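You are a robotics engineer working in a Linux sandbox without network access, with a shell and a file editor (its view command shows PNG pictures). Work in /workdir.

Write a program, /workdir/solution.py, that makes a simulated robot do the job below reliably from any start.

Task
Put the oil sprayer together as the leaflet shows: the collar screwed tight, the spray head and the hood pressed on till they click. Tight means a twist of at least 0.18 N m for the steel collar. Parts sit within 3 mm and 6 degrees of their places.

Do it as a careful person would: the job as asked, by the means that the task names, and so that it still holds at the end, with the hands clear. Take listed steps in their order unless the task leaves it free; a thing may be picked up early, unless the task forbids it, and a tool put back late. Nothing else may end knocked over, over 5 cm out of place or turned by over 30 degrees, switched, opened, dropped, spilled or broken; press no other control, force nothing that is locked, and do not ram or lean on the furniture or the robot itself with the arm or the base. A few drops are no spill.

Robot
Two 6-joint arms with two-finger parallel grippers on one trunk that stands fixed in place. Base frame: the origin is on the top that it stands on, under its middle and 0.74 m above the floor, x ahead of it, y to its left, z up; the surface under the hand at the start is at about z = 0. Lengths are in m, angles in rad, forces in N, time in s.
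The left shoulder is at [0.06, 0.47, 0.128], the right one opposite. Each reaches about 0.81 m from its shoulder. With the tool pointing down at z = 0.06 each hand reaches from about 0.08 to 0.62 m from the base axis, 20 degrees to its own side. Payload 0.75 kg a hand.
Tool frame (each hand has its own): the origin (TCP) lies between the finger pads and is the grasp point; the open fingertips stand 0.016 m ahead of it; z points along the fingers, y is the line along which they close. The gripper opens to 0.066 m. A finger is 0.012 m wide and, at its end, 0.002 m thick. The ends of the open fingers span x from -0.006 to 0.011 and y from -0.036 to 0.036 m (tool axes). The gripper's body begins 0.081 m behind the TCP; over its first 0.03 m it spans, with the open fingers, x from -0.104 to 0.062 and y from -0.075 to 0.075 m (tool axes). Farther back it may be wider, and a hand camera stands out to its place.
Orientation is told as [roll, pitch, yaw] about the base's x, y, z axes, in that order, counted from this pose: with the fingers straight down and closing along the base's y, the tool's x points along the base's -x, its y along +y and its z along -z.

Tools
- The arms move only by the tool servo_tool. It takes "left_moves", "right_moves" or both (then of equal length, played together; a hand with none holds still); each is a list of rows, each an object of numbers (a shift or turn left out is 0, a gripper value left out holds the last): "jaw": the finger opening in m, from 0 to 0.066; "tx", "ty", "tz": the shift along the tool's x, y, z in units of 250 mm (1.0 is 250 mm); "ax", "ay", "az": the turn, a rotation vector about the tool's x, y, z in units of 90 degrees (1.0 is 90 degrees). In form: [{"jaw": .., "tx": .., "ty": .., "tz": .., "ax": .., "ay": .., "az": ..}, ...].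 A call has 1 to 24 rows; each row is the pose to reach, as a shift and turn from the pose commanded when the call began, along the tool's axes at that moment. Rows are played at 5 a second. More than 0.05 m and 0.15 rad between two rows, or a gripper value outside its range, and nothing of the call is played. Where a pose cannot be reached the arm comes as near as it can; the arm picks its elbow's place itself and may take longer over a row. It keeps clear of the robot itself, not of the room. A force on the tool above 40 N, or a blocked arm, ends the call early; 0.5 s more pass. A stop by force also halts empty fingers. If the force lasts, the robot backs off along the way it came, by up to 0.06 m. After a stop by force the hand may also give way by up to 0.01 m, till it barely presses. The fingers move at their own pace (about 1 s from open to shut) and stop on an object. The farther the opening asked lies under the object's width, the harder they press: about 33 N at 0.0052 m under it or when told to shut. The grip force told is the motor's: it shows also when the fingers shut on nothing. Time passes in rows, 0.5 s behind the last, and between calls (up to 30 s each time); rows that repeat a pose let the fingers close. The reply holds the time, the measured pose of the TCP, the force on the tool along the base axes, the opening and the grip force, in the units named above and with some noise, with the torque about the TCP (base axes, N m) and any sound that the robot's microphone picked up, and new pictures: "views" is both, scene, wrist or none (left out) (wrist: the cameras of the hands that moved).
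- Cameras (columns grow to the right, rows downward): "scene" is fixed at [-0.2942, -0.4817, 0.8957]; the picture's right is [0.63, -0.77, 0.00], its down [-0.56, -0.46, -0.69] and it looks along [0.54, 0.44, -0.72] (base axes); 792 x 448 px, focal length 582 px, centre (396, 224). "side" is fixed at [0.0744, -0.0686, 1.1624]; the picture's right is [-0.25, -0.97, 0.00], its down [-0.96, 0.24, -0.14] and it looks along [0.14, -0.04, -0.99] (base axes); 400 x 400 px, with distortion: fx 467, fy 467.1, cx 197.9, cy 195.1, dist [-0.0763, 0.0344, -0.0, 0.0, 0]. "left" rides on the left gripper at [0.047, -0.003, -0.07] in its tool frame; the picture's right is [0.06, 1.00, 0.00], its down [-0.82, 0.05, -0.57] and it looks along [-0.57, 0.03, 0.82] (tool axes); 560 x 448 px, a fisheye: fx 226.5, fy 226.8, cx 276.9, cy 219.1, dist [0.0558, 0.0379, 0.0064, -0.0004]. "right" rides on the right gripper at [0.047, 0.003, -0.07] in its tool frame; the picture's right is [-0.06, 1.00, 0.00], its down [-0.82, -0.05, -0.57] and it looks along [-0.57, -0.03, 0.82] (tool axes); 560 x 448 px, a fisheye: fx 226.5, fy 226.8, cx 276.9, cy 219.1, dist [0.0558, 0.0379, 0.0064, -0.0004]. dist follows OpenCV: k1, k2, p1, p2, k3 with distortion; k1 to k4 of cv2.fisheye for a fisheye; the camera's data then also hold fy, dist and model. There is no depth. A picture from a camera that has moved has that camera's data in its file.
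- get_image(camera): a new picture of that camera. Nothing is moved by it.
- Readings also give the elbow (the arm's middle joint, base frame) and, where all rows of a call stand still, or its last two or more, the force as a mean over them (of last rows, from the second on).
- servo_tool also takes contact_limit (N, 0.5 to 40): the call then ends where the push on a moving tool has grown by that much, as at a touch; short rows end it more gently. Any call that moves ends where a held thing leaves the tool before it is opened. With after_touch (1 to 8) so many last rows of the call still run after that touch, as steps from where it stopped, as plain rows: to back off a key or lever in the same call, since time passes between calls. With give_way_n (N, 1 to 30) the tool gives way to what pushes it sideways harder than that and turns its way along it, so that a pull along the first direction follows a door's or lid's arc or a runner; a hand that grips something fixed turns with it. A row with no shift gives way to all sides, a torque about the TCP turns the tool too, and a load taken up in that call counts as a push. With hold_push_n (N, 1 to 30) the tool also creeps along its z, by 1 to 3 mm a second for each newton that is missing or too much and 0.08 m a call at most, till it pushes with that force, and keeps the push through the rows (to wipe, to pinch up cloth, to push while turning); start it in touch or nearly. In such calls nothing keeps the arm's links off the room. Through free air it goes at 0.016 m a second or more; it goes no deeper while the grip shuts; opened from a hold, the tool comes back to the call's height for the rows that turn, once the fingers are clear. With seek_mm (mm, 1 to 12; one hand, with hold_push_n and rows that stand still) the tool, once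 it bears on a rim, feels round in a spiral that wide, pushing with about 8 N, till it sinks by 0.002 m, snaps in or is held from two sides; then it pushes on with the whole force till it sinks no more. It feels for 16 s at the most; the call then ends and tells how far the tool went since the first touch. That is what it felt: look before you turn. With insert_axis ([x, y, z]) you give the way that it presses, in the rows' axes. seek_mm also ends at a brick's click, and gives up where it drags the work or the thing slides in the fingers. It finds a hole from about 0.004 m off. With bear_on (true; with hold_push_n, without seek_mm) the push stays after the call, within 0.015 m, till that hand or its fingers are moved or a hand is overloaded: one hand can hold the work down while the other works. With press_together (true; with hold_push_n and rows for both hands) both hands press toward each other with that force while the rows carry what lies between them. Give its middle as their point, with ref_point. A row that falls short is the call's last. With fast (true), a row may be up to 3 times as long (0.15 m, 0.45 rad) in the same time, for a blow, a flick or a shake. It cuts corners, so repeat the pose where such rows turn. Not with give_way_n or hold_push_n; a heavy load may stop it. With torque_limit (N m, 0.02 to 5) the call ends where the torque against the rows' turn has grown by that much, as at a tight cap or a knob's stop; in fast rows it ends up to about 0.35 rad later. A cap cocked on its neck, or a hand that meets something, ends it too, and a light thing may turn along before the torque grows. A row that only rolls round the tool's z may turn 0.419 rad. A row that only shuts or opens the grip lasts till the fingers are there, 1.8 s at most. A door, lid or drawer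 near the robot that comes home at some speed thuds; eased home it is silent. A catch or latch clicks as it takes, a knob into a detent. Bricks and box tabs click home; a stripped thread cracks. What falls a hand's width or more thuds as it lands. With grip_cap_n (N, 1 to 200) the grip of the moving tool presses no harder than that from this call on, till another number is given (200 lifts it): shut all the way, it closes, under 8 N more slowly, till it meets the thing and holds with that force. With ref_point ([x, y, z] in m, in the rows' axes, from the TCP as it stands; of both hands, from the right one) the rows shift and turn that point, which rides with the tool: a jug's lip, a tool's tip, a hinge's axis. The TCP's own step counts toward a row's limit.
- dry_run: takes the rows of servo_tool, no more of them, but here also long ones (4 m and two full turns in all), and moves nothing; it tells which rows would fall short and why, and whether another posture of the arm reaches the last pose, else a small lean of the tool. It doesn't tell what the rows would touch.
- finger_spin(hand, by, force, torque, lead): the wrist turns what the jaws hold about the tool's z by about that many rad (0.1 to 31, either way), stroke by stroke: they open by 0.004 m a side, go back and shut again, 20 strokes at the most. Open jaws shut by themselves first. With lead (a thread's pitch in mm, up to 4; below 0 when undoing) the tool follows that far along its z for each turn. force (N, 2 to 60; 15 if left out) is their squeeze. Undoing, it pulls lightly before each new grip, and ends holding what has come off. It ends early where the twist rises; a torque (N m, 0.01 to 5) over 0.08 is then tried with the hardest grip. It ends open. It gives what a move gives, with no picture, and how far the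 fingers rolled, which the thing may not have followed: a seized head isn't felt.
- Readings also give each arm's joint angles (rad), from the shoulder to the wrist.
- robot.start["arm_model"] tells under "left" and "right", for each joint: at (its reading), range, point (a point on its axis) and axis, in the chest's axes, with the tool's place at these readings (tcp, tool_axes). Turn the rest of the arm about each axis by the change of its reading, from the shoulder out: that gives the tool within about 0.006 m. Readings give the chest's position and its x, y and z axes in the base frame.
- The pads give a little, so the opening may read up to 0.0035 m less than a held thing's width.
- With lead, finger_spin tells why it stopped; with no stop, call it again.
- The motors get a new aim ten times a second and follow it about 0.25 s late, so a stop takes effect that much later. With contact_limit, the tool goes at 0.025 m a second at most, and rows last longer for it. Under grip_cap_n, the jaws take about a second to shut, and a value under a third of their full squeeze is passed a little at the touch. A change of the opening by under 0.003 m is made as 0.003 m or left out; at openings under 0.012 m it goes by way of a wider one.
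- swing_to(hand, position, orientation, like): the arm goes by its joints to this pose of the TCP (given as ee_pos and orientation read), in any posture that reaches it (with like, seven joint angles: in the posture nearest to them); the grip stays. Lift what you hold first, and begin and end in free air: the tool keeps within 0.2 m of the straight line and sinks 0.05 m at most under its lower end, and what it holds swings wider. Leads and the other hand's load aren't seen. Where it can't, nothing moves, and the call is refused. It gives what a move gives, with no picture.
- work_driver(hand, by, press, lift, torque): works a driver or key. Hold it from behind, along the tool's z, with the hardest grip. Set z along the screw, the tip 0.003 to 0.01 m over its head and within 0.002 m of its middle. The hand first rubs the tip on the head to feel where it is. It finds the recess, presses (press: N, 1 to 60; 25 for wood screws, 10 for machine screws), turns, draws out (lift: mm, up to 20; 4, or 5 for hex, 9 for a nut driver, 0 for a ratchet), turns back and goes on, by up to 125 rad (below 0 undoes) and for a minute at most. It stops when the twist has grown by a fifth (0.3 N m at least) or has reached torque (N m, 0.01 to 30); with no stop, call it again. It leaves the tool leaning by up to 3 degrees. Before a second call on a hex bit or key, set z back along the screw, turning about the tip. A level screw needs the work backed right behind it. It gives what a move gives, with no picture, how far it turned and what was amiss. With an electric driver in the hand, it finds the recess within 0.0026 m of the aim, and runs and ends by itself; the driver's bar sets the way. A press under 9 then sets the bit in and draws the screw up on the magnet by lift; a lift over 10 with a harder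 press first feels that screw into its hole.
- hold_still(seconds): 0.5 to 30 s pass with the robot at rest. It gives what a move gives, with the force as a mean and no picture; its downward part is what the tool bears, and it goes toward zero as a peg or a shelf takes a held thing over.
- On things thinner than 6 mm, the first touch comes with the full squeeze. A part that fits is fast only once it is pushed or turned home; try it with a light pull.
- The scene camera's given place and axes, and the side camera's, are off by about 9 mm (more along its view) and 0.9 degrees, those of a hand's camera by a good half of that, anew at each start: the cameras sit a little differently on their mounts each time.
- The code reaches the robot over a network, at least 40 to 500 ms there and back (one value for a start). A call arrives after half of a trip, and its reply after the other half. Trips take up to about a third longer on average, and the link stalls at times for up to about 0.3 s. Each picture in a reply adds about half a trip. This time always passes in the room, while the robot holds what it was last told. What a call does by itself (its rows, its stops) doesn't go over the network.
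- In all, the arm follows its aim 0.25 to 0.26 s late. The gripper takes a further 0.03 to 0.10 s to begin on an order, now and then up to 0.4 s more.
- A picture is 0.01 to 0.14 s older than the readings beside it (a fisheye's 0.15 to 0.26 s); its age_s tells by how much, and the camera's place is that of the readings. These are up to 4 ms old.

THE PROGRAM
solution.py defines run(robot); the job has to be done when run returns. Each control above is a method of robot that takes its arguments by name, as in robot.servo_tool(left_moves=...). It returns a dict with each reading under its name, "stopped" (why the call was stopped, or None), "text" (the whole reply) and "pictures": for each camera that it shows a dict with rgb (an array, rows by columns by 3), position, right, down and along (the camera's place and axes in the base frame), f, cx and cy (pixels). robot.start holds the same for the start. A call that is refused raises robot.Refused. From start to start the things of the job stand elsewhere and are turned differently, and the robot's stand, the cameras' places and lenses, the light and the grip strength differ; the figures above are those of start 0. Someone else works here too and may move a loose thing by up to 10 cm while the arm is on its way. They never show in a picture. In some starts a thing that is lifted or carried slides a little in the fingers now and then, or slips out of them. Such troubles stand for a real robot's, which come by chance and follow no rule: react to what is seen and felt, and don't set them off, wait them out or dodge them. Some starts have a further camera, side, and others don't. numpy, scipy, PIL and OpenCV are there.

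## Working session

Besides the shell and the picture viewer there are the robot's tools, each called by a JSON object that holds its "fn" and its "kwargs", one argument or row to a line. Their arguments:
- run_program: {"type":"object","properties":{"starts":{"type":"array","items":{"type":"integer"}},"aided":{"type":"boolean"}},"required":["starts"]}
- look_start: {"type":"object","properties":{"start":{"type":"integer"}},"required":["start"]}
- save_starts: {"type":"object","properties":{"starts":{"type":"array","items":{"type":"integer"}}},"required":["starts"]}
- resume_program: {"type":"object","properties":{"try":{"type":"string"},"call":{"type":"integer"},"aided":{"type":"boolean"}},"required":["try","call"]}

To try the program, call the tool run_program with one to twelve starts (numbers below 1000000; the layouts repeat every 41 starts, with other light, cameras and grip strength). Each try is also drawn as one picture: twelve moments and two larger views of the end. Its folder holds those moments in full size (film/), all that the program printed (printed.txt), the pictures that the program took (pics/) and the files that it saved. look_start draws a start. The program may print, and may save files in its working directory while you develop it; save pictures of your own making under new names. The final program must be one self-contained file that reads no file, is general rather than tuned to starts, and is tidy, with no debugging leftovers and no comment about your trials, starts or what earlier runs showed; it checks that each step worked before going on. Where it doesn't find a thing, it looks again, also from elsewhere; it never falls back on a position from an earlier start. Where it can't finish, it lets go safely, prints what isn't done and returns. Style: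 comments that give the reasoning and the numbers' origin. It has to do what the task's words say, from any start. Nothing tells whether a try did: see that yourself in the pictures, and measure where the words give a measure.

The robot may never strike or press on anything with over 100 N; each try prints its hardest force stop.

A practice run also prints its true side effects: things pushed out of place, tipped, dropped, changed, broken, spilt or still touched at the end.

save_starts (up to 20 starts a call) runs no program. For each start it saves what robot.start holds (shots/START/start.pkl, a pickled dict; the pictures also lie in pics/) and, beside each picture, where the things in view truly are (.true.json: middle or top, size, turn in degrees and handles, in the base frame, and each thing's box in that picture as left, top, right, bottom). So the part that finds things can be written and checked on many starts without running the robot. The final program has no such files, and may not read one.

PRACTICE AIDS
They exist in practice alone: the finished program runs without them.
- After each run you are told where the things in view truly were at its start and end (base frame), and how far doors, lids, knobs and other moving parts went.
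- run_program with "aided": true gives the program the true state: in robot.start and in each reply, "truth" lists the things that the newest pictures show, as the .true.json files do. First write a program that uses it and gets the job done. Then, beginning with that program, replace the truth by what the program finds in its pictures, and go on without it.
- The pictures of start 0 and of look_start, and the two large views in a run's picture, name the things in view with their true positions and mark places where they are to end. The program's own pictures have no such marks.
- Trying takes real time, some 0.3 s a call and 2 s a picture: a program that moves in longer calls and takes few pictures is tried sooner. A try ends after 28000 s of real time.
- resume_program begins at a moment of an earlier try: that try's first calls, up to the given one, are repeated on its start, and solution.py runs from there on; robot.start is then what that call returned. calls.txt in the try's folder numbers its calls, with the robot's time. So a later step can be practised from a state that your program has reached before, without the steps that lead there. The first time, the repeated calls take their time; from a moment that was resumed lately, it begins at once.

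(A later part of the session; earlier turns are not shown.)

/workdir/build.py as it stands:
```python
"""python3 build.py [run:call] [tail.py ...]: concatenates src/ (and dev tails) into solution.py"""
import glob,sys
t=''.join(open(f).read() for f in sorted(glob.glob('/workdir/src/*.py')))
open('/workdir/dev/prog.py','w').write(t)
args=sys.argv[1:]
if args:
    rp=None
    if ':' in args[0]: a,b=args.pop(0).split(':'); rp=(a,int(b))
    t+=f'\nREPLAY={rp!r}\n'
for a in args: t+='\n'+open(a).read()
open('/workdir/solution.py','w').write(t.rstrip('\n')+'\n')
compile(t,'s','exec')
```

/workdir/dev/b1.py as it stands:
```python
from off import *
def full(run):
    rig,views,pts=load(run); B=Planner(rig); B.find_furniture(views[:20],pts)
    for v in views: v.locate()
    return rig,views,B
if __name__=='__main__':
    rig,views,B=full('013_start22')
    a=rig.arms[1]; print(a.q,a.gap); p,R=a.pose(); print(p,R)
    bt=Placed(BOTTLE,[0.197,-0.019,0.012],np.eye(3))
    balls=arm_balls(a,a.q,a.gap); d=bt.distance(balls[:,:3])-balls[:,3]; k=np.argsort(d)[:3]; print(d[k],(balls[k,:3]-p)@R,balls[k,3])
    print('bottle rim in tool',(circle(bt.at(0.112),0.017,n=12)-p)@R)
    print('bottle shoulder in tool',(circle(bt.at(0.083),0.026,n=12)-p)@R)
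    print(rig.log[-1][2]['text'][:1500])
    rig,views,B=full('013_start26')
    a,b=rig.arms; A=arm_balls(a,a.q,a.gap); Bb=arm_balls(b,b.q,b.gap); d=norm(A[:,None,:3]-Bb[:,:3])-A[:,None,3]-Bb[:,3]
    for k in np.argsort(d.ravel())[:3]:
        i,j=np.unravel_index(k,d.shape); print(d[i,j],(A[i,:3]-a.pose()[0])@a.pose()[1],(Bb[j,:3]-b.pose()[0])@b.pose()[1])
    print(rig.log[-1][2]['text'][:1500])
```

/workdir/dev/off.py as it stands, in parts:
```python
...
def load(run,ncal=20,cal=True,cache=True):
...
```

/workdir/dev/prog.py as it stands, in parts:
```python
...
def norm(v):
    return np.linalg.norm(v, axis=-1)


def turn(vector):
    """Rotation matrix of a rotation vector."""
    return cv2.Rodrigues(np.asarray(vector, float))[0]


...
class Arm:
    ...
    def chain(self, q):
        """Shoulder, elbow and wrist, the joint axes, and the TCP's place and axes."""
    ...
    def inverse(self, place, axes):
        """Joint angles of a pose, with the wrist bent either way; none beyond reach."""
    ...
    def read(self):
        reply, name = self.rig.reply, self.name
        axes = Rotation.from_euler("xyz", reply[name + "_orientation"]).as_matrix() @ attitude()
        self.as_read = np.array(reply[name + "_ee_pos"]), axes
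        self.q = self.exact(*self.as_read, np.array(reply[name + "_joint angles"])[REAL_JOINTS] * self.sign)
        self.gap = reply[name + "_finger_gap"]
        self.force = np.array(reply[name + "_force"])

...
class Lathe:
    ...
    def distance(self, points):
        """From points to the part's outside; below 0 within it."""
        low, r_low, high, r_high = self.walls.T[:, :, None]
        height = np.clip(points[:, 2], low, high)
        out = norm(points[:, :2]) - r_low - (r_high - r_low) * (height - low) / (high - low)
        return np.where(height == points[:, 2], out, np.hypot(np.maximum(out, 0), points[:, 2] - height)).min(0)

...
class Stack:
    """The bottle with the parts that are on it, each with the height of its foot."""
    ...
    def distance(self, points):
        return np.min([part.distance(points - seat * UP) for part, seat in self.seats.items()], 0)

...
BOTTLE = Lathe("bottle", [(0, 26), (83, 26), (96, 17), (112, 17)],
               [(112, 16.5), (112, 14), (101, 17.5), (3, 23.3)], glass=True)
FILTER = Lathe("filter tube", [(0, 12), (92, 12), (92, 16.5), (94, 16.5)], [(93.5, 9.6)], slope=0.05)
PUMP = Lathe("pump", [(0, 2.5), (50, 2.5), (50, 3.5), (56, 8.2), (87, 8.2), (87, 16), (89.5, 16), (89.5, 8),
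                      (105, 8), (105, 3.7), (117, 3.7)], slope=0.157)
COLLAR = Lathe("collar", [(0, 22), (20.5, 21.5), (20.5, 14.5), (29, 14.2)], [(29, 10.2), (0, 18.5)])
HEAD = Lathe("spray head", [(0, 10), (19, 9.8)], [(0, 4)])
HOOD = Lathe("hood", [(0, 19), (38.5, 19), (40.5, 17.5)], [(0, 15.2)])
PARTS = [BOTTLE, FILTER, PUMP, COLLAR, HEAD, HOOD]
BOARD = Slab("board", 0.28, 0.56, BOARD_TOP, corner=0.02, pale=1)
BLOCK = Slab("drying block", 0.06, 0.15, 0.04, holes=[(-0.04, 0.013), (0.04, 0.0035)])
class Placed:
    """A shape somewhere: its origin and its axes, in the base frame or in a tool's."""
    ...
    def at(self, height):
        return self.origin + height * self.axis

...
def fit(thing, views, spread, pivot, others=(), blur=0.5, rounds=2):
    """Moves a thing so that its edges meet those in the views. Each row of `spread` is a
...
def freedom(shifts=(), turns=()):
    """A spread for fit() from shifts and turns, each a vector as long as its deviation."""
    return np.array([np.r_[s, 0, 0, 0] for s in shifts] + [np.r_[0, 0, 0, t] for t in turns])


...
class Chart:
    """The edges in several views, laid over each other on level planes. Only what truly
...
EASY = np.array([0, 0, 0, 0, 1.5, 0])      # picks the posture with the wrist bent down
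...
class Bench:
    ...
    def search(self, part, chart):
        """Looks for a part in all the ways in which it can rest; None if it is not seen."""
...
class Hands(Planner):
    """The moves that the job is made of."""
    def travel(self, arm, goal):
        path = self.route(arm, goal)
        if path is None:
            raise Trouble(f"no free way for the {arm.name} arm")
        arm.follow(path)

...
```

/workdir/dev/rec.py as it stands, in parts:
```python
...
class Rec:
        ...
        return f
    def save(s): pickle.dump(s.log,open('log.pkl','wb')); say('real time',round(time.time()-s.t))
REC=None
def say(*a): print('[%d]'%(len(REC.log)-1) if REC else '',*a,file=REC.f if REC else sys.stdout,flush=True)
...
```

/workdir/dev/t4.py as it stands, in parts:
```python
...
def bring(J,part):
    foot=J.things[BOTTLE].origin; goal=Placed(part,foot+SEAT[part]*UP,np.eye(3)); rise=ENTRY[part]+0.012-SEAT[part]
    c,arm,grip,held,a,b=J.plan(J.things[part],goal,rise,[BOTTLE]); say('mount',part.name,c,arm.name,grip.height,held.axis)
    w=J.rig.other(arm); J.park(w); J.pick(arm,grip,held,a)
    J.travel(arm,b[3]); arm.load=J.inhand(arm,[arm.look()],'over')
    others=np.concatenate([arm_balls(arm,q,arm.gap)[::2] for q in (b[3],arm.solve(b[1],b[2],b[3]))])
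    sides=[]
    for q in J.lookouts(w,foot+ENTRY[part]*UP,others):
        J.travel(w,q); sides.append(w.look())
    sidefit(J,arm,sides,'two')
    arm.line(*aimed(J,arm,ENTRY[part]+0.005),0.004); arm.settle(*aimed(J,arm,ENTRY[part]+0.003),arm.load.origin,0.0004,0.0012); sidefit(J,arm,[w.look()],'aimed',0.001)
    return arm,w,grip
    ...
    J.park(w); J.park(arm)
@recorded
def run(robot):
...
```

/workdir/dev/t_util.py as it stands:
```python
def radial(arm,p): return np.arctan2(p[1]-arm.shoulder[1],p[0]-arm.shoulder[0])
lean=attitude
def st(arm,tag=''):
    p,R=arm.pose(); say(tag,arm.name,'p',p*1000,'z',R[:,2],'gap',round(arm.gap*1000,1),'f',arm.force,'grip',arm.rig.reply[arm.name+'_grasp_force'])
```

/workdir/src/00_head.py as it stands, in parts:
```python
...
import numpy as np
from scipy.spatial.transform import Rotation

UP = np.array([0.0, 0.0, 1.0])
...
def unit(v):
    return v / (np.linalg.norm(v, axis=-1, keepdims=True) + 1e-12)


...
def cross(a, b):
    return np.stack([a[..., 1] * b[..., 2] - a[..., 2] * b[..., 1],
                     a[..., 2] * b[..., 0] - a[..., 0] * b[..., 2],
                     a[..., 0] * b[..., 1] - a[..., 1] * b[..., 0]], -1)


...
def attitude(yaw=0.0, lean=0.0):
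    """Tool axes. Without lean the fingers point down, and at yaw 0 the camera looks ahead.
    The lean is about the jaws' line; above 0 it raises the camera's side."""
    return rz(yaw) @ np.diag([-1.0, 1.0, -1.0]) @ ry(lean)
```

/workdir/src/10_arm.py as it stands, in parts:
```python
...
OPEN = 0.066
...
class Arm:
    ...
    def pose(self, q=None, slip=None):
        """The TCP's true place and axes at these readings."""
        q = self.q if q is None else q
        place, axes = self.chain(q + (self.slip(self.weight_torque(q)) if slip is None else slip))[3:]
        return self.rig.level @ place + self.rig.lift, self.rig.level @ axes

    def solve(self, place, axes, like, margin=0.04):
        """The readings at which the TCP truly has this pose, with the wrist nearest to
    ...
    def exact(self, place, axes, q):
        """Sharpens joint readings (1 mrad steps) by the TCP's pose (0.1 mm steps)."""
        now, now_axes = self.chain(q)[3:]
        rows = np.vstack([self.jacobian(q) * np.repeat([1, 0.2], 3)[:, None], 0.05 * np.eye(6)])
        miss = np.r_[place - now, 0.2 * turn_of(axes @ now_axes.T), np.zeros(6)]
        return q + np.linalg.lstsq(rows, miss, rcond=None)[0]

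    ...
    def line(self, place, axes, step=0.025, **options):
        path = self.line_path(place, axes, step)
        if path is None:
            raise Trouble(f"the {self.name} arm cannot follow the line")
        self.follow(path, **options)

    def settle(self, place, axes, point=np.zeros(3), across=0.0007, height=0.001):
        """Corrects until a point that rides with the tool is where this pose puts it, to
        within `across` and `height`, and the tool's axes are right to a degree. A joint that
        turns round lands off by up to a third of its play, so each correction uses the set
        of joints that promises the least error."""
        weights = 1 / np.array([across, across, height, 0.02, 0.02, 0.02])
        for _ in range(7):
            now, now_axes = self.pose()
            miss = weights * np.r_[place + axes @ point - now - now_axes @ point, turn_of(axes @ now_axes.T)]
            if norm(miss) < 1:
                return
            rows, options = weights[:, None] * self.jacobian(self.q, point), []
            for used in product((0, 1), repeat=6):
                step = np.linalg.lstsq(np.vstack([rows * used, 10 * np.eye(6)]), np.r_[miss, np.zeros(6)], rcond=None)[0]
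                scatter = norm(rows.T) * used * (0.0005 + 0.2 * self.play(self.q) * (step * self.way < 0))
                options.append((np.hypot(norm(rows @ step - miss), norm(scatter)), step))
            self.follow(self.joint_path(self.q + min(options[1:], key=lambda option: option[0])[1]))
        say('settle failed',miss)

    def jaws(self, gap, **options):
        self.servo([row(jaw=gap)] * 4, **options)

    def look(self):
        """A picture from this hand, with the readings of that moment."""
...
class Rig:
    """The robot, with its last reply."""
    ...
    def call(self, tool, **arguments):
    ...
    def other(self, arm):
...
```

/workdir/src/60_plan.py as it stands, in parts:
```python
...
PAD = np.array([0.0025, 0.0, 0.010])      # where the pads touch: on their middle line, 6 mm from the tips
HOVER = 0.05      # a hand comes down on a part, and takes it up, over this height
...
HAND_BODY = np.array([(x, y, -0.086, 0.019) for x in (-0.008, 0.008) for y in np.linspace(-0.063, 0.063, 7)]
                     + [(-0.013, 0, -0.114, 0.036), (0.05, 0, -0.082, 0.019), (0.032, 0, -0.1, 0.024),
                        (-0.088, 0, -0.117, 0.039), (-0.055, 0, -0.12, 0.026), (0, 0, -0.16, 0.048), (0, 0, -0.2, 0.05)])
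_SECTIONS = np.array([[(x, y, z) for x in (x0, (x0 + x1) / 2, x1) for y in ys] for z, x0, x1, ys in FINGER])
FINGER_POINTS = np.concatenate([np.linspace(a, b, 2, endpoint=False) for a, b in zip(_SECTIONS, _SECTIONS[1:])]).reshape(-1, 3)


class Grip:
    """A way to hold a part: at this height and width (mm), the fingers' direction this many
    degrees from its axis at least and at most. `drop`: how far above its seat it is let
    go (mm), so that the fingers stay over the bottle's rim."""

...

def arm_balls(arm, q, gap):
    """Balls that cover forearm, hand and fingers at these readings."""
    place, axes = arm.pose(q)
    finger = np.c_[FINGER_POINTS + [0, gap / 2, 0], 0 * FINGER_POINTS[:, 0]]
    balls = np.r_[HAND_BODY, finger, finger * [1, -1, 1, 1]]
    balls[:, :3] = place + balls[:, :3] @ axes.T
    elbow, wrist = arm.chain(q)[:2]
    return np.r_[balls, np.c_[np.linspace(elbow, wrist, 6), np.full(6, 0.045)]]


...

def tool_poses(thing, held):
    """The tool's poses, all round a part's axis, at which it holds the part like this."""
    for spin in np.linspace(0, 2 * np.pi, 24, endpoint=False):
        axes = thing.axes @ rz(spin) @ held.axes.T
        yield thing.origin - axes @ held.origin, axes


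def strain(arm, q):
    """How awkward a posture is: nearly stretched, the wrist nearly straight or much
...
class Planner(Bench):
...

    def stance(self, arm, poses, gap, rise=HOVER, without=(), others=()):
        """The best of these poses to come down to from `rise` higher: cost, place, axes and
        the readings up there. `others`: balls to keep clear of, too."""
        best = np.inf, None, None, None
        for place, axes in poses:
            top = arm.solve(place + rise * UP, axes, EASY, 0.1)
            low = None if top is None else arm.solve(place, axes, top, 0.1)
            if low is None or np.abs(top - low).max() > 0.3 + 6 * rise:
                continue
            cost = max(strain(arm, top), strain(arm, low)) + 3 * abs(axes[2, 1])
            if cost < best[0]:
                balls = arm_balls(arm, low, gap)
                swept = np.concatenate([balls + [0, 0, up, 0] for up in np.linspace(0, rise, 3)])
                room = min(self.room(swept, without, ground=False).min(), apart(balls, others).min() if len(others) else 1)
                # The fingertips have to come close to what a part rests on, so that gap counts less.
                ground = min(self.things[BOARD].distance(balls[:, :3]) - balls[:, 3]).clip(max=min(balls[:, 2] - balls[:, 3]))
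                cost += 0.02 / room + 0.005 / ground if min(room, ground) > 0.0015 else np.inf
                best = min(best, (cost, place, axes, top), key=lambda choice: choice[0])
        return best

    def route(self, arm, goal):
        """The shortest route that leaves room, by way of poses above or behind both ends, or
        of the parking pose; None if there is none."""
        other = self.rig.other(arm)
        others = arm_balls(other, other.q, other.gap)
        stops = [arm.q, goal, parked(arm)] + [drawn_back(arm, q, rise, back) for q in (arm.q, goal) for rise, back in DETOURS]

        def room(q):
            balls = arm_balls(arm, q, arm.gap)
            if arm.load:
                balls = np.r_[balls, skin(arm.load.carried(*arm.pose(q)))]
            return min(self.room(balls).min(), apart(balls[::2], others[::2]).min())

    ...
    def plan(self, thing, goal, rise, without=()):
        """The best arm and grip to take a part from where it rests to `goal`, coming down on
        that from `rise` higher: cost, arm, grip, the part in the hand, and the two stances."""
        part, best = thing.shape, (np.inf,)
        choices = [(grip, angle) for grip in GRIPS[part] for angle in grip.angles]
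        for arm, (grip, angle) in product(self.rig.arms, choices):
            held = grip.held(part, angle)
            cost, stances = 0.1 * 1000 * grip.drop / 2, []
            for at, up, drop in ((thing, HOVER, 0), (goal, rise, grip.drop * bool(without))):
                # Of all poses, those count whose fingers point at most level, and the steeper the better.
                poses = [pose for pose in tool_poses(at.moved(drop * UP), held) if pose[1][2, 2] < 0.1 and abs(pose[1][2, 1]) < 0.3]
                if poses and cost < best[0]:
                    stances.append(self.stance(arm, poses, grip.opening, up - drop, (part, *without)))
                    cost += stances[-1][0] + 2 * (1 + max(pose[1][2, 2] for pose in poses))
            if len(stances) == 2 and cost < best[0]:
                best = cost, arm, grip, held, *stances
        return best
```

```bash
cd /workdir/dev && cat > b2.py <<'E'
from off import *
for run in ('013_start0','013_start26'):
  rig,views,pts=load(run); log=rig.log
  rig.reply=log[46][2]
  for a in rig.arms: a.read()
  n=0
  for k in range(47,len(log)):
    name,kw,r=log[k]; a=[a for a in rig.arms if a.name+'_moves' in kw][0]; q0=a.q.copy(); p0,R0=a.chain(q0)[3:]
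    rig.reply=r
    for b in rig.arms: b.read()
    rows=kw[a.name+'_moves']
    def dq(w):
        p=p0+R0@np.array([w['tx'],w['ty'],w['tz']])*0.25; R=R0@turn(np.array([w['ax'],w['ay'],w['az']])*np.pi/2)
        return min(a.inverse(p,R),key=lambda q:norm(q-q0))-q0
    if len(rows)==3 and n<34:
        n+=1; print(k,a.name[0],'want',np.round(dq(rows[-1])*1000,1),'got',np.round((a.q-q0)*1000,1),'dp',np.round((a.chain(a.q)[3]-p0)*1000,1))
E
python3 b2.py; grep "settle\|miss" ../runs/013_start0/out.txt
```

```text
53 r want [ 0.   0.   4.3  6.5 -4.9 -2.9] got [ 0.6 -0.2  9.8  4.7 -8.8 -1.1] dp [-1.5 -0.6 -2.7]
54 r want [ 0.   0.  -5.2  0.   3.6 -0.9] got [-0.7  0.4 -2.3  4.2  3.8 -0.2] dp [-0.5  0.2  0.5]
55 r want [ 0.   0.  -3.1 -2.4 -0.  -1.8] got [ 1.2 -0.8 -2.5 -4.8  0.4 -3. ] dp [0.7 0.4 1. ]
74 l want [ 0.   0.  -0.  -4.8 -2.6  6.9] got [ 0.2 -0.3 -0.6 -5.1  0.3 10.6] dp [-0.6 -0.7  0.3]
89 l want [ 0.  -1.  -0.   0.  -1.5 -1.7] got [-0.6 -8.7  7.   1.8 -6.2  0.6] dp [-0.1  0.6  2.1]
90 l want [ 0.   0.   5.5 -1.3 -5.6  0. ] got [ 0.5  0.6 -2.2 -2.7  4.   1. ] dp [-0.4  0.3  0.4]
91 l want [ 0.  -0.   7.  -0.  -9.   0.9] got [-1.5  0.1  6.2  0.3 -7.4 -1.3] dp [-0.5 -0.7 -1.9]
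92 l want [ 0.  -0.   0.   2.9 -1.   0. ] got [ 0.1 -0.4 -0.1  0.5 -1.1  0.2] dp [ 0.2 -0.1  0.2]
93 l want [ 0.   0.  -0.   2.2  0.  -1.1] got [-0.2  0.2 -0.6 -0.   0.3 -0.2] dp [-0.1 -0.1  0.1]
94 l want [ 0.  -0.   0.   2.6 -0.   1.1] got [ 0.1  0.4 -0.9  0.   0.4  0.1] dp [ 0.1 -0.1  0.1]
95 l want [ 0.  -0.   1.1  2.3 -0.   0.9] got [-0.6 -0.1  4.9  8.9 -3.2  0.7] dp [ 1.4  0.5 -1.4]
107 l want [-14.6  -1.1  -3.4  17.3   2.7  -9.7] got [-10.9  -6.4   0.5  14.1   1.8  -7.6] dp [-1.   1.1  1. ]
115 r want [  0.   -0.    8.1  -0.  -10.    3. ] got [-0.5 -0.2  0.8  1.6 -5.6  6.2] dp [ 0.4  0.8 -0.1]
116 r want [ 0.   0.   7.5  0.  -4.7 -3.6] got [ -0.4   0.3  12.8   0.3 -10.3   0.4] dp [-0.5 -1.3 -3.9]
117 r want [ 0.  -0.  -5.6  0.   5.9 -4.7] got [ 0.1 -1.2 -4.6 -2.9  3.6 -8.2] dp [0.7 0.3 2. ]
133 r want [  0.    3.5   0.    8.4  -5.5 -12.1] got [  2.3   0.5   0.2  18.4  -4.7 -23.1] dp [ 0.6 -0.   0.5]
134 r want [ 0.   3.1  0.   2.1 -1.8  0. ] got [ -1.7   1.5   1.2 -28.3  -5.2  23.5] dp [-1.5  0.5 -0.1]
135 r want [  0.    1.3   0.   19.5   1.8 -13.7] got [ -0.    1.    4.6  25.5  -1.3 -20.3] dp [ 2.  -1.3 -2.4]
136 r want [ 0.   0.8  0.  -4.8 -8.2  6.3] got [ 0.3  1.   0.6  2.1 -6.   4.8] dp [0.2 0.1 0.4]
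137 r want [ 0.  -0.   0.  -6.2 -3.6  0. ] got [  4.9   0.7   0.8  11.2  -3.9 -11.9] dp [-1.2  0.3  0. ]
138 r want [ 0.   0.   0.   4.8 -2.6 -8.9] got [-1.1 -1.  -0.1 -1.6 -3.4 -7.3] dp [ 0.4 -0.1  1.2]
139 r want [ 0.  -0.   0.   1.8  1.8  3. ] got [-0.3 -0.  -0.1 -4.   3.  10.4] dp [-0.3  0.  -0.5]
159 l want [ 0.  -0.   0.   5.1  8.5 -5.7] got [-0.5  0.1 -0.2  1.9  7.8 -2.9] dp [-0.7  1.3  0.1]
160 l want [ 0.  -0.   0.   5.2  1.  -5.1] got [ 1.4  0.6 -1.7 10.2  2.7 -8.1] dp [2.1 1.4 0.4]
161 l want [ 0.   0.   0.  -8.3  0.   5. ] got [-0.1 -0.9  0.6 -5.9 -0.2  0.6] dp [-1.  -0.5  0.1]
177 l want [  0.    0.   16.1  -4.8 -12.6  -2. ] got [  0.3  -1.2  25.   -0.  -19.6   0.4] dp [-0.   0.9 -6.9]
178 l want [ 0.  -0.  -7.  -5.1  5.2 -0. ] got [ 1.4  0.6 -8.1 -8.4  5.9  1.5] dp [-0.9 -0.6  1.9]
53 r want [ 0.  -0.   0.  -6.1  1.6 -0. ] got [-0.6 -1.   1.8 -7.4 -0.8 -0.4] dp [ 1.1 -1.3 -0.1]
54 r want [ 0.   0.   0.   2.5  0.  -0. ] got [-0.   0.1 -0.1  2.   0.3 -0.6] dp [-0.3  0.2 -0. ]
85 l want [ 0.   0.   1.9 -3.1 -4.9 -0. ] got [ 0.5 -0.   0.2 -1.5 -6.   0.5] dp [ 0.4 -1.   0.3]
86 l want [ 0.   0.   3.  -2.8  0.   0. ] got [-1.  -0.3  4.8  0.7  1.8 -1. ] dp [-0.8  0.9 -1.7]
87 l want [-0.  -1.4 -0.  -1.4 -3.3 -0. ] got [-0.5 -0.2  0.1 -2.7 -5.  -1.9] dp [-0.4 -1.1  0.4]
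88 l want [ 0.  -2.1  1.9  2.1 -0.   2. ] got [ 0.1 -0.4  0.4 -1.6  0.   5.1] dp [-0.3 -0.   0.1]
89 l want [ 0.  -1.7  1.6  3.6 -0.  -2.8] got [ 0.7 -1.   1.4 -0.2 -0.3  0.7] dp [0.2 0.4 0. ]
90 l want [ 0.   0.  -0.   2.5  0.  -3.3] got [ 0.7  0.5 -2.9  6.3  5.8 -7.1] dp [1.3 1.2 0.5]
91 l want [ 0.   0.  -0.  -5.1 -3.   4.6] got [-0.1 -0.  -0.8 -9.2 -5.8  6.2] dp [-1.3 -1.8  0.6]
111 r want [  0.   -0.    0.  -19.6  -3.1  19.9] got [ 0.6 -1.1  0.1 -7.7 -9.  10.3] dp [-1.   1.9  0.7]
112 r want [ 0.   0.   0.  -9.3  7.3  7.9] got [  0.2   1.1  -1.2 -15.3  12.1  16.3] dp [ 2.2 -0.9  0.8]
113 r want [  0.   -0.    0.    8.9  -3.6 -10.2] got [ -0.4  -0.7   0.2   9.7  -2.  -14.7] dp [-0.5 -0.2 -0.3]
128 r want [-0.   5.6  0.   0.  -1.1 -9.1] got [ -1.2   6.   -0.    5.6  -3.4 -12.2] dp [ 0.2  1.2 -2.5]
129 r want [ 0.  -0.   1.7 -5.1 -0.   8.6] got [-1.9 -0.7  5.3  1.4 -2.7 -3.4] dp [ 0.4 -0.9 -1.6]
130 r want [ 0.   0.  -0.  -2.5 -1.5  9.6] got [ 0.1 -0.6  1.1 -8.7 -6.5 15.5] dp [1.2 0.3 0.8]
131 r want [ 0.  -0.   0.   5.8  3.9 -4.6] got [ 1.   0.6 -1.4  5.5  8.8  2. ] dp [-1.4 -0.5 -0.9]
132 r want [  0.    0.    0.   -0.   -3.4 -12.5] got [  0.3  -0.5   1.1   0.1  -2.  -14.3] dp [-0.2  0.1  0. ]
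133 r want [ 0.   0.  -0.  -3.2 -2.5 10. ] got [ 1.5  0.5 -0.4 -6.4 -4.8 17.9] dp [0.4 0.8 0.6]
134 r want [ 0.   0.  -0.   0.   2.9 -6.2] got [-0.5 -0.7 -0.2 -2.2  6.5 -9.3] dp [ 0.2 -1.2 -0.4]
[95] settle failed [ 1.4904  0.9818 -0.4811  0.3017  0.1277  0.0309]
[97] miss [ 0.4848  0.9858 -0.6995]
[98] miss [-0.2503 -0.6502  1.9508] [  2.9 -11.4   3.1]
[139] settle failed [-0.8908 -0.3522 -0.2571 -0.4443  0.5916  0.3178]
[141] miss [-1.3263 -0.4445  0.1224]
[142] miss [-0.6762 -0.1255  0.3287] [-0.1 -1.4 -0.1]
[180] miss [-0.0253  0.3071  1.491 ]
[181] miss [-0.2947  0.502   0.5525] [  2.8 -15.6   4.8]
```

```bash
cd /workdir/dev && cat > b3.py <<'E'
from off import *
rig,views,pts=load('013_start0'); log=rig.log
for k in range(4,24,2):
    r=log[k][2]; print(k,r['right_ee_pos'],r['right_orientation'],r['right_joint angles'],r['right_force'])
print()
for k in range(88,99):
    r=log[k][2]; print(k,len(log[k][1].get('left_moves',[])),r['left_ee_pos'],r['left_orientation'],r['left_joint angles'],r['left_force'])
E
python3 b3.py; cat ../runs/013_start0/out.txt | cut -c1-220 | tail -32
```

```text
4 [0.2394, -0.4049, 0.2657] [0.001, 0.0, 0.349] [0.347, -0.546, 0.0, 1.95, 0.002, 1.738, -0.002] [5.6, 2.9, 3.4]
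6 [0.2391, -0.405, 0.2655] [0.001, 0.0, 0.349] [0.347, -0.546, 0.0, 1.95, 0.002, 1.74, -0.003] [3.1, 2.0, 1.6]
8 [0.2389, -0.405, 0.2655] [0.001, 0.0, 0.349] [0.347, -0.548, 0.0, 1.951, 0.002, 1.74, -0.003] [3.9, 0.9, 1.5]
10 [0.2387, -0.405, 0.2655] [0.001, 0.0, 0.349] [0.347, -0.548, 0.0, 1.951, 0.002, 1.74, -0.003] [3.0, 1.8, 0.5]
12 [0.2385, -0.405, 0.2655] [0.001, 0.0, 0.349] [0.347, -0.548, 0.0, 1.951, 0.002, 1.74, -0.003] [2.2, 0.3, 0.0]
14 [0.2384, -0.405, 0.2656] [0.001, 0.0, 0.349] [0.347, -0.55, 0.0, 1.951, 0.002, 1.74, -0.003] [1.5, 1.8, 0.3]
16 [0.2383, -0.4052, 0.2656] [0.003, 0.0, 0.349] [0.346, -0.55, 0.0, 1.951, 0.003, 1.74, -0.003] [2.0, 1.4, 0.8]
18 [0.2382, -0.4055, 0.2661] [-0.001, 0.0, 0.349] [0.349, -0.55, 0.0, 1.951, -0.002, 1.742, 0.0] [0.1, -1.7, -3.9]
20 [0.238, -0.4053, 0.2664] [-0.001, 0.0, 0.349] [0.351, -0.55, 0.0, 1.95, -0.002, 1.742, 0.0] [0.6, -1.4, -1.9]
22 [0.238, -0.4053, 0.2666] [-0.001, -0.002, 0.349] [0.351, -0.55, 0.0, 1.948, -0.002, 1.744, 0.0] [0.3, -1.4, -1.4]

88 4 [0.1879, 0.0057, 0.2181] [0.003, 0.012, 0.491] [1.297, 0.456, 0.0, 0.96, 0.014, 1.728, 1.787] [4.7, -15.9, 6.8]
89 3 [0.1878, 0.0063, 0.2202] [-0.005, 0.012, 0.49] [1.297, 0.447, 0.0, 0.967, 0.012, 1.721, 1.787] [2.4, -4.7, 1.1]
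90 3 [0.1874, 0.0066, 0.2206] [-0.002, 0.014, 0.489] [1.297, 0.447, 0.0, 0.965, 0.016, 1.724, 1.787] [-3.3, 14.4, -9.5]
91 3 [0.1869, 0.0059, 0.2187] [-0.003, 0.014, 0.489] [1.299, 0.447, 0.0, 0.972, 0.014, 1.717, 1.787] [-3.3, 14.5, -8.1]
92 3 [0.1871, 0.0058, 0.2189] [-0.005, 0.014, 0.489] [1.299, 0.447, 0.0, 0.97, 0.012, 1.717, 1.787] [-1.9, 6.3, -4.4]
93 3 [0.187, 0.0057, 0.219] [-0.005, 0.014, 0.489] [1.299, 0.447, 0.0, 0.97, 0.012, 1.717, 1.787] [-0.6, 3.2, -1.7]
94 3 [0.1871, 0.0056, 0.2191] [-0.005, 0.014, 0.489] [1.299, 0.447, 0.0, 0.97, 0.012, 1.717, 1.787] [0.1, 2.9, -1.2]
95 3 [0.1885, 0.0061, 0.2177] [-0.005, 0.005, 0.489] [1.299, 0.447, 0.0, 0.976, 0.003, 1.712, 1.787] [0.3, 1.6, -0.5]
96 0 [0.1885, 0.006, 0.2178] [-0.007, 0.005, 0.489] [1.299, 0.447, 0.0, 0.974, 0.005, 1.712, 1.787] [-0.8, 1.4, -0.6]
97 17 [0.1867, 0.0059, 0.1469] [-0.014, 0.026, 0.457] [1.295, 0.428, 0.0, 1.243, 0.024, 1.452, 1.749] [2.4, -9.1, 4.0]
98 5 [0.1872, 0.0078, 0.1363] [-0.014, 0.026, 0.45] [1.292, 0.426, 0.0, 1.281, 0.024, 1.415, 1.738] [2.9, -11.4, 3.1]
[107] mount pump 3.331112117342636 right 0.099 [-0.9848  0.     -0.1736]
[111] pick pump q 0.53 [ 0.1441  1.2342 -1.5297] lying
[113] pick pump q 0.44 [ 0.0421  0.1213 -0.8091] lying
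[117] at right p [331.5049  -1.7898  40.03  ] z [-0.0085  0.0003 -1.    ] gap 34.0 f [4.7 9.6 0.1] grip 0.0
[118] gripped right p [331.4746  -2.1117  40.0274] z [-0.0101 -0.0009 -0.9999] gap 14.5 f [3.6 5.3 0.7] grip 32.5
[119] inhand gripped q 0.38 [0.6751 0.4518 0.1305] turn [-0.0119  0.6862  0.0675]
[121] inhand lifted q 0.37 [0.5947 0.4454 0.3549] turn [ 0.0033  0.7019 -0.0189]
[124] inhand over q 0.31 [ 1.6604  0.607  -1.615 ] turn [-0.0114  1.0524  0.0646]
[124] lookouts 3.6 5.0
[131] two stack q 0.12 [ 0.5947 -1.7239 -1.8294] held q 0.19 [ 1.6061 -0.0973 -1.2685] foot [ -0.8067  -0.0975 125.6969] tilt [0.3803 0.4292]
[139] settle failed [-0.8908 -0.3522 -0.2571 -0.4443  0.5916  0.3178]
[140] aimed stack q 0.13 [-0.0009 -0.0226 -0.2497] held q 0.22 [-0.2985 -0.0196 -0.4165] foot [ -0.7963   0.2632 117.0208] tilt [-0.2691 -0.5075]
[141] miss [-1.3263 -0.4445  0.1224]
[142] miss [-0.6762 -0.1255  0.3287] [-0.1 -1.4 -0.1]
[143] in stack q 0.14 [-0.004   0.0156  2.9347] held q 0.22 [-0.3186 -0.5306  0.3693] foot [ 0.3381 -0.4003 25.2034] tilt [0.0005 1.0336]
[147] seated q 0.25 [ 0.1975  1.22   -2.9962] [-0.0054  0.0077  1.    ]
[151] mount collar 1.9606571331296 left 0.0095 [ 0.  0. -1.]
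[155] pick collar q 0.19 [ 0.0774 -0.7453  1.0613] standing
[157] pick collar q 0.19 [-0.4585  0.5456  0.0458] standing
[161] at left p [344.2442  89.1901  34.0727] z [-0.0044  0.0107 -0.9999] gap 61.5 f [-0.8  0.5 -1.2] grip 0.1
[162] gripped left p [344.0555  88.9716  34.205 ] z [-0.0053  0.0097 -0.9999] gap 42.4 f [ 0.6  0.4 -0.3] grip 33.2
[163] inhand gripped q 0.22 [0.0411 0.2162 0.4789] turn [0.1291 0.5319 0.    ]
[165] inhand lifted q 0.27 [-0.2597  0.2553  0.7028] turn [-0.067   0.1171 -0.    ]
[168] inhand over q 0.24 [-0.1443  0.37    0.4613] turn [-0.0487 -0.3925 -0.    ]
[168] lookouts 1.2 2.6
[175] two stack q 0.19 [-0.1796  2.448  -0.9614] held q 0.26 [-0.5704  2.8325 -0.7193] foot [ -1.7801   1.3873 155.1821] tilt [ 0.4976 -0.2118]
[179] aimed stack q 0.25 [ 0.0383 -0.0863 -0.267 ] held q 0.26 [ 0.0859 -0.4078 -0.6805] foot [  0.1414  -0.414  146.8418] tilt [-1.0612  2.1479]
[180] miss [-0.0253  0.3071  1.491 ]
[181] miss [-0.2947  0.502   0.5525] [  2.8 -15.6   4.8]
[182] in stack q 0.05 [-0.314  -0.5102  5.3646] held q 0.15 [ 0.0565 -0.0244  0.5565] foot [ 0.7668 -0.1896 99.619 ] tilt [-0.9141 -0.1465]
[186] seated q 0.18 [ 1.7165  0.996  -5.9663] [ 0.0118 -0.0171  0.9998]
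[190] real time 494
```

```bash
cd /workdir && python3 - <<'E'
import re
p='src/60_plan.py'; t=open(p).read()
old=t[t.index('def arm_balls'):t.index('def tool_poses')]
new='''def arm_balls(arm, q, gap, coarse=False):
    """Balls that cover forearm, hand and fingers at these readings. `coarse` takes a
    few large ones for the fingers, which is close enough between the two arms."""
    place, axes = arm.pose(q)
    finger = (FINGER_BALLS if coarse else np.c_[FINGER_POINTS, 0 * FINGER_POINTS[:, 0]]) + [0, gap / 2, 0, 0]
    balls = np.r_[HAND_BODY, finger, finger * [1, -1, 1, 1]]
    balls[:, :3] = place + balls[:, :3] @ axes.T
    elbow, wrist = arm.chain(q)[:2]
    return np.r_[balls, np.c_[np.linspace(elbow, wrist, 6), np.full(6, 0.045)]]


def apart(balls, others):
    """The least gap between two sets of balls."""
    return (cdist(balls[:, :3], others[:, :3]) - others[:, 3] - balls[:, 3:]).min(initial=1.0)


'''
t=t.replace(old,new)
t=t.replace('''.reshape(-1, 3)


class Grip''','''.reshape(-1, 3)
FINGER_BALLS = np.array([(0.003, 0.002, 0.009, 0.009), (0.002, 0.006, -0.005, 0.013), (0, 0.012, -0.025, 0.021),
                         (0.002, 0.015, -0.05, 0.028)])
NO_BALLS = np.zeros((0, 4))


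class Grip''')
old=t[t.index('    def stance'):t.index('    def route')]
new='''    def stance(self, arm, poses, gap, rise=HOVER, back=0.0, without=(), others=NO_BALLS):
        """The best of these poses to come to from `rise` higher and `back` behind it: cost,
        place, axes and the readings out there. `others`: balls to keep clear of, too."""
        best = np.inf, None, None, None
        for place, axes in poses:
            away = rise * UP - back * axes[:, 2]
            top = arm.solve(place + away, axes, EASY, 0.1)
            low = None if top is None else arm.solve(place, axes, top, 0.1)
            if low is None or np.abs(top - low).max() > 0.3 + 6 * norm(away):
                continue
            cost = max(strain(arm, top), strain(arm, low)) + 3 * abs(axes[2, 1])
            if cost < best[0]:
                balls = arm_balls(arm, low, gap)
                swept = np.concatenate([balls + np.r_[shift, 0] for shift in np.linspace(0 * away, away, 3)])
                room = min(self.room(swept, without, ground=False).min(), apart(arm_balls(arm, low, gap, True), others))
                # The fingertips have to come close to what a part rests on, so that gap counts less.
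                ground = min(self.things[BOARD].distance(balls[:, :3]) - balls[:, 3]).clip(max=min(balls[:, 2] - balls[:, 3]))
                cost += 0.02 / room + 0.005 / ground if min(room, ground) > 0.0015 else np.inf
                best = min(best, (cost, place, axes, top), key=lambda choice: choice[0])
        return best

'''
t=t.replace(old,new)
t=t.replace("others = arm_balls(other, other.q, other.gap)","others = arm_balls(other, other.q, other.gap, True)")
t=t.replace("apart(balls[::2], others[::2]).min())","apart(arm_balls(arm, q, arm.gap, True), others))")
t=t.replace("for at, up, drop in ((thing, HOVER, 0), (goal, rise, grip.drop * bool(without))):","for at, up, drop, apart_from in ((thing, HOVER, 0, ()), (goal, rise, grip.drop * bool(without), without)):")
t=t.replace("up - drop, (part, *without)))","up - drop, without=(part, *apart_from)))")
open(p,'w').write(t)
p='src/00_head.py'; t=open(p).read()
t=t.replace("from scipy.spatial.transform","from scipy.spatial.distance import cdist\nfrom scipy.spatial.transform"); open(p,'w').write(t)
p='src/10_arm.py'; t=open(p).read()
t=t.replace("Sharpens joint readings (1 mrad steps)","Sharpens joint readings (2 mrad steps)").replace("across=0.0007, height=0.001)","across=0.0009, height=0.0015)").replace("range(7):\n            now","range(5):\n            now"); open(p,'w').write(t)
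p='dev/rec.py'; t=open(p).read()
t=t.replace("    def save(s)","    def skip(s,rig):\n        s.log=list(s.old); rig.reply=[r for n,k,r in s.log if 'left_ee_pos' in r][-1]\n        for a in rig.arms: a.read()\n    def save(s)")
t+='''
SHAPES={p.name:p for p in PARTS+[BOARD,BLOCK]}
def _pl(x): return None if x is None else ({p.name:h for p,h in x.shape.seats.items()} if isinstance(x.shape,Stack) else x.shape.name,x.origin,x.axes,x.quality)
def _unpl(d): return None if d is None else Placed(Stack({SHAPES[n]:h for n,h in d[0].items()}) if isinstance(d[0],dict) else SHAPES[d[0]],*d[1:])
STATES={}
def dump(J):
    r=J.rig; STATES[len(REC.log)-1]=dict(arms=[(a.errors,a.mount,a.way,_pl(a.load)) for a in r.arms],level=r.level,lift=r.lift,leaflet=J.leaflet,things={s.name:_pl(t) for s,t in J.things.items()},extra=dict(getattr(J,'facts',{})))
    pickle.dump(STATES,open('states.pkl','wb'))
def undump(J,d):
    r=J.rig
    for a,(e,m,w,l) in zip(r.arms,d['arms']): a.errors,a.mount,a.way,a.load=e,m,w,_unpl(l)
    r.level,r.lift,J.leaflet=d['level'],d['lift'],d['leaflet']; J.things={SHAPES[n]:_unpl(t) for n,t in d['things'].items()}; J.facts=d['extra']
def restore(J):
    S=pickle.load(open(glob.glob('/workdir/runs/'+REPLAY[0]+'*/states.pkl')[0],'rb')); STATES.update({k:v for k,v in S.items() if k<=REPLAY[1]})
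    undump(J,S[REPLAY[1]]); REC.skip(J.rig)
'''
open(p,'w').write(t)
p='dev/t4.py'; t=open(p).read()
t=t.replace("arm_balls(arm,q,arm.gap)[::2]","arm_balls(arm,q,arm.gap,True)").replace("0.0004,0.0012","0.0007,0.0015"); t=t[:t.index('@recorded')]; open(p,'w').write(t)
E
python3 build.py && cd dev && cat > b4.py <<'E'
from b1 import *
rig,views,B=full('013_start0'); ch=Chart(views[:20])
for part in (HOOD,HEAD): B.things[part],m=B.search(part,ch); print(B.things[part].origin)
F=pickle.load(open(rig.dir+'/fits.pkl','rb'))
for k,f in F: print(k,f[0][2])
B.things[BOTTLE]=Placed(Stack({BOTTLE:0.0,FILTER:0.02,PUMP:0.027,COLLAR:0.1045}),np.r_[F[-1][1][0][2][:2],0.012],np.eye(3))
exec(open('rec.py').read())
class R: log=rig.log
REC=R; os.chdir(rig.dir); dump(B); print(STATES.keys())
E
python3 b4.py; cd ..; cat > dev/t5.py <<'E'
def spin_poses(J,height):
    foot=J.things[BOTTLE].origin
    return [(foot+(height+PAD[2])*UP,attitude(yaw)) for yaw in np.arange(0,2*np.pi,0.2)]
def screw(J):
    foot=J.things[BOTTLE].origin; H=0.1045+0.0095; opts=[]
    for arm in J.rig.arms:
        w=J.rig.other(arm); s=J.stance(arm,spin_poses(J,H),OPEN,HOVER,without=[BOTTLE])
        if s[1] is None: continue
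        low=arm.solve(s[1]-0.007*UP,s[2],s[3]); others=np.concatenate([arm_balls(arm,low+[0,0,0,0,0,r],0.052,True) for r in np.arange(0,6.2,0.4)])
        poses=[(foot+z*UP-0.004*attitude(yaw,lean)[:,2],attitude(yaw,lean)) for yaw in np.arange(0,6.2,0.2) for lean in (-1.2,-1.35,-1.5) for z in (0.055,0.068)]
        h=J.stance(w,poses,OPEN,0.0,0.06,without=[BOTTLE],others=others); say(arm.name,s[0],h[0],h[1],h[2][:,2] if h[2] is not None else None)
        opts.append((s[0]+h[0],arm,w,s,h))
    c,arm,w,s,h=min(opts,key=lambda o:o[0])
    J.travel(w,h[3]); v=w.look(); t=J.things[BOTTLE]; ray=unit((t.origin-v.centre)*[1,1,0])
    f=fit(t,[v],freedom([0.003*cross(ray,UP),0.001*ray,0.001*UP]),t.at(0.1)); say('holder sees',f.quality,(f.origin-t.origin)*1000)
    w.line(h[1]+(f.origin-t.origin)*[1,1,0],h[2],0.012); st(w,'around'); w.jaws(0.0); st(w,'holds'); w.look()
    J.travel(arm,s[3]); v=arm.look(); f=fit(t,[v],freedom(np.diag([0.003,0.003,0.0005])),t.at(0.12)); say('worker sees',f.quality,(f.origin-t.origin)*1000)
    place=s[1]+(f.origin-t.origin)*[1,1,0]; arm.line(place+0.015*UP,s[2],0.012); v=arm.look(); f=fit(f,[v],freedom(np.diag([0.0015,0.0015,0.0005])),t.at(0.12)); say('worker sees',f.quality,(f.origin-t.origin)*1000)
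    place=s[1]+(f.origin-t.origin)*[1,1,0]; arm.line(place,s[2],0.008); arm.settle(place,s[2]); st(arm,'at'); arm.look(); w.look(); dump(J)
    return arm,w
@recorded
def run(robot):
    J=Hands(Rig(robot)); restore(J)
    arm,w=screw(J)
    for k in range(3):
        r=J.rig.call('finger_spin',hand=arm.name,by=6.0,force=20,torque=0.25,lead=4.0); say(r['text']); st(arm,'spun'); st(w); say(arm.q); w.look(); arm.look()
        if 'rose' in r['text'] or r['stopped']: break
    dump(J)
E
python3 build.py 013_start0:190 dev/rec.py dev/t_util.py dev/t4.py dev/t5.py; head -3 runs/013_start0/calls.txt; tail -2 runs/013_start0/calls.txt
```

```text
[ 0.3012 -0.1339  0.0128]
[ 0.1527 -0.2251  0.0128]
87 [ 0.1796 -0.001   0.0135]
96 [ 0.1796 -0.001   0.0132]
99 [ 0.1797 -0.0008  0.0134]
131 [ 0.1803 -0.0025  0.0116]
140 [ 0.1803 -0.0025  0.0114]
143 [ 0.1803 -0.0025  0.0143]
175 [ 0.1801 -0.0001  0.0133]
179 [ 0.1802 -0.0001  0.0131]
182 [ 0.1799 -0.0007  0.0184]
dict_keys([190])
1 2.8 s servo_tool
2 5.1 s servo_tool
3 7.5 s servo_tool
189 480.5 s servo_tool
190 482.2 s servo_tool
```

{"fn": "resume_program", "kwargs": {
  "try": "013_start0",
  "call": 190
}}

```text
start 0: the program ran to its end; ended at 482 s after 0 calls; force stops 0; side effects: none; picture: runs/014_start0/film.png
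truly, at the start (base frame, m): glass sprayer bottle middle [0.216, -0.158, 0.068], turned 66.0 degrees; steel filter tube middle [0.287, 0.172, 0.059], turned 145.0 degrees; white spray pump middle [0.287, -0.007, 0.023], turned 102.0 degrees; steel collar middle [0.342, 0.096, 0.027], turned 8.0 degrees; green spray head middle [0.154, -0.223, 0.022], turned 167.0 degrees; pale green hood middle [0.3, -0.129, 0.032], turned 102.0 degrees; drying block middle [0.243, 0.13, 0.032], turned -89.0 degrees
truly, at the end (base frame, m): glass sprayer bottle middle [0.177, 0.004, 0.068], turned 81.0 degrees; steel filter tube middle [0.178, 0.004, 0.079], turned 171.0 degrees; white spray pump middle [0.177, 0.004, 0.099], turned 154.0 degrees; steel collar middle [0.177, 0.004, 0.131], turned 158.0 degrees; green spray head middle [0.154, -0.223, 0.022], turned 167.0 degrees; pale green hood middle [0.3, -0.129, 0.032], turned 102.0 degrees; drying block middle [0.243, 0.13, 0.032], turned -89.0 degrees
EXC ne 160, in solve
    q = min(both, key=lambda q: np.abs(q - like)[3:5].sum())
  File "solution.py", line 160, in <lambda>
    q = min(both, key=lambda q: np.abs(q - like)[3:5].sum())
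                                       ~~^~~~~~
TypeError: unsupported operand type(s) for -: 'float' and 'NoneType'
```

```bash
cd /workdir && head -3 runs/014_start0/out.txt; cd dev; cat > b5.py <<'E'
from off import *
exec(open('rec.py').read())
rig,views,pts=load('013_start0'); J=Hands(rig); undump(J,pickle.load(open(rig.dir+'/states.pkl','rb'))[190])
foot=J.things[BOTTLE].origin; H=0.114
for arm in rig.arms:
    w=rig.other(arm); s=J.stance(arm,[(foot+(H+PAD[2])*UP,attitude(yaw)) for yaw in np.arange(0,2*np.pi,0.2)],OPEN,HOVER,without=[BOTTLE]); print(arm.name,s[0],s[3])
    low=arm.solve(s[1]-0.007*UP,s[2],s[3]); others=np.concatenate([arm_balls(arm,low+[0,0,0,0,0,r],0.052,True) for r in np.arange(0,6.2,0.4)])
    for lean in (-1.2,-1.35,-1.5,-1.6):
      for z in (0.045,0.055,0.068,0.075):
        o=[]
        for yaw in np.arange(-1.6,1.61,0.4)-w.side*1.2:
            R=attitude(yaw,lean); p=foot+z*UP-0.004*R[:,2]; q=w.solve(p,R,EASY,0.1); top=w.solve(p-0.06*R[:,2],R,EASY,0.1)
            if q is None or top is None: o.append('      -       '); continue
            b=arm_balls(w,q,OPEN); o.append('%4.0f%4.0f%4.0f |'%(1000*J.room(b,[BOTTLE],False).min(),1000*(b[:,2]-b[:,3]-0.012).min(),1000*apart(arm_balls(w,q,OPEN,True),others)))
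        print(lean,z,*o)
    break
E
python3 b5.py
```

```text
[190] left 0.3913517557085721 inf None None
[190] right 0.36139185672801905 inf None None
[190] Traceback (most recent call last):
left 0.39135175570857195 [-1.358   0.4618  1.0711  0.1266  1.6424 -0.6195]
-1.2 0.045  -82  11 -27 |  -95  11 -27 |  -31  11 -27 |    3  11 -27 |   32  11 -27 |   38  11 -27 |   27  11 -27 |   17  11 -27 |   11  11 -27 |
-1.2 0.055  -82  21 -30 |  -95  21 -30 |  -31  21 -30 |    3  21 -30 |   32  21 -29 |   40  21 -29 |   30  21 -29 |   26  21 -29 |   14  21 -29 |
-1.2 0.068  -83  34 -38 |  -95  34 -38 |  -31  34 -38 |    3  34 -38 |   32  34 -37 |   44  34 -37 |   34  34 -37 |   31  34 -37 |   22  34 -37 |
-1.2 0.075  -83  41 -44 |  -95  41 -44 |  -31  41 -44 |    3  41 -44 |   32  41 -44 |   47  41 -44 |   38  41 -44 |   35  41 -44 |   28  41 -44 |
-1.35 0.045  -77  -4  -8 |  -86  -4  -8 |  -32  -4  -8 |    1  -4  -8 |   33  -4  -8 |   27  -4  -8 |    7  -4  -8 |   -8  -4  -8 |    9  -4  -8 |
-1.35 0.055  -77   6 -10 |  -86   6 -10 |  -32   6 -10 |    1   6 -10 |   33   6 -10 |   36   6 -10 |   15   6 -10 |    2   6 -10 |   11   6 -10 |
-1.35 0.068  -77  19 -23 |  -86  19 -23 |  -32  19 -23 |    1  19 -23 |   33  19 -23 |   43  19 -23 |   26  19 -23 |   15  19 -23 |   16  19 -23 |
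-1.35 0.075  -78  26 -30 |  -86  26 -30 |  -32  26 -30 |    1  26 -30 |   33  26 -30 |   46  26 -30 |   32  26 -30 |   22  26 -30 |   21  26 -30 |
-1.5 0.045       -         -87 -18  11 |  -32 -18  11 |    1 -18  11 |       -              -          -8 -18  11 |  -32 -18  11 |    4 -18  11 |
-1.5 0.055       -         -87  -8   8 |  -32  -8   8 |    1  -8   8 |       -              -          -2  -8   8 |  -22  -8   8 |    7  -8   8 |
-1.5 0.068       -         -87   5  -3 |  -32   5  -3 |    1   5  -3 |   29   5  -3 |   19   5  -3 |    6   5  -3 |   -9   5  -3 |   11   5  -3 |
-1.5 0.075       -         -87  12 -10 |  -32  12 -10 |    1  12 -10 |   34  12 -10 |   26  12 -10 |   11  12 -10 |   -2  12 -10 |   15  12 -10 |
-1.6 0.045       -         -87 -26  24 |  -32 -26  24 |       -              -              -         -12 -26  24 |  -44 -26  24 |    3 -26  24 |
-1.6 0.055       -         -87 -16  20 |  -32 -16  20 |       -              -              -         -10 -16  20 |  -38 -16  20 |    4 -16  20 |
-1.6 0.068       -         -87  -3  11 |  -32  -3  11 |    1  -3  11 |       -              -          -4  -3  11 |  -26  -3  11 |    9  -3  11 |
-1.6 0.075       -         -87   4   5 |  -32   4   5 |    1   4   5 |       -              -          -0   4   5 |  -20   4   5 |   11   4   5 |
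```

```bash
cd /workdir && sed -i 's/H=0.1045+0.0095/H=0.1045+0.0135/; s/for lean in (-1.2,-1.35,-1.5) for z in (0.055,0.068)\]/for lean in (-1.42,-1.47,-1.52) for z in (0.066,0.072)]; others[:,3]-=0.005/' dev/t5.py && python3 build.py 013_start0:190 dev/rec.py dev/t_util.py dev/t4.py dev/t5.py
```

```text
(no output)
```

{"fn": "resume_program", "kwargs": {
  "try": "013_start0",
  "call": 190
}}

```text
start 0: the program ran to its end; ended at 691 s after 23 calls; force stops 0; side effects: os bottle is still touched; picture: runs/015_start0/film.png
truly, at the start (base frame, m): glass sprayer bottle middle [0.216, -0.158, 0.068], turned 66.0 degrees; steel filter tube middle [0.287, 0.172, 0.059], turned 145.0 degrees; white spray pump middle [0.287, -0.007, 0.023], turned 102.0 degrees; steel collar middle [0.342, 0.096, 0.027], turned 8.0 degrees; green spray head middle [0.154, -0.223, 0.022], turned 167.0 degrees; pale green hood middle [0.3, -0.129, 0.032], turned 102.0 degrees; drying block middle [0.243, 0.13, 0.032], turned -89.0 degrees
truly, at the end (base frame, m): glass sprayer bottle middle [0.177, 0.005, 0.068], turned 81.0 degrees; steel filter tube middle [0.178, 0.005, 0.079], turned 171.0 degrees; white spray pump middle [0.178, 0.005, 0.099], turned 154.0 degrees; steel collar middle [0.177, 0.005, 0.13], turned 50.0 degrees; green spray head middle [0.154, -0.223, 0.022], turned 167.0 degrees; pale green hood middle [0.3, -0.129, 0.032], turned 102.0 degrees; small maple board middle [0.246, -0.035, 0.006], turned -89.0 degrees; drying block middle [0.243, 0.13, 0.032], turned -89.0 degrees; oil sprayer leaflet middle [0.507, -0.062, 0.133], turned -90.0 degrees
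```

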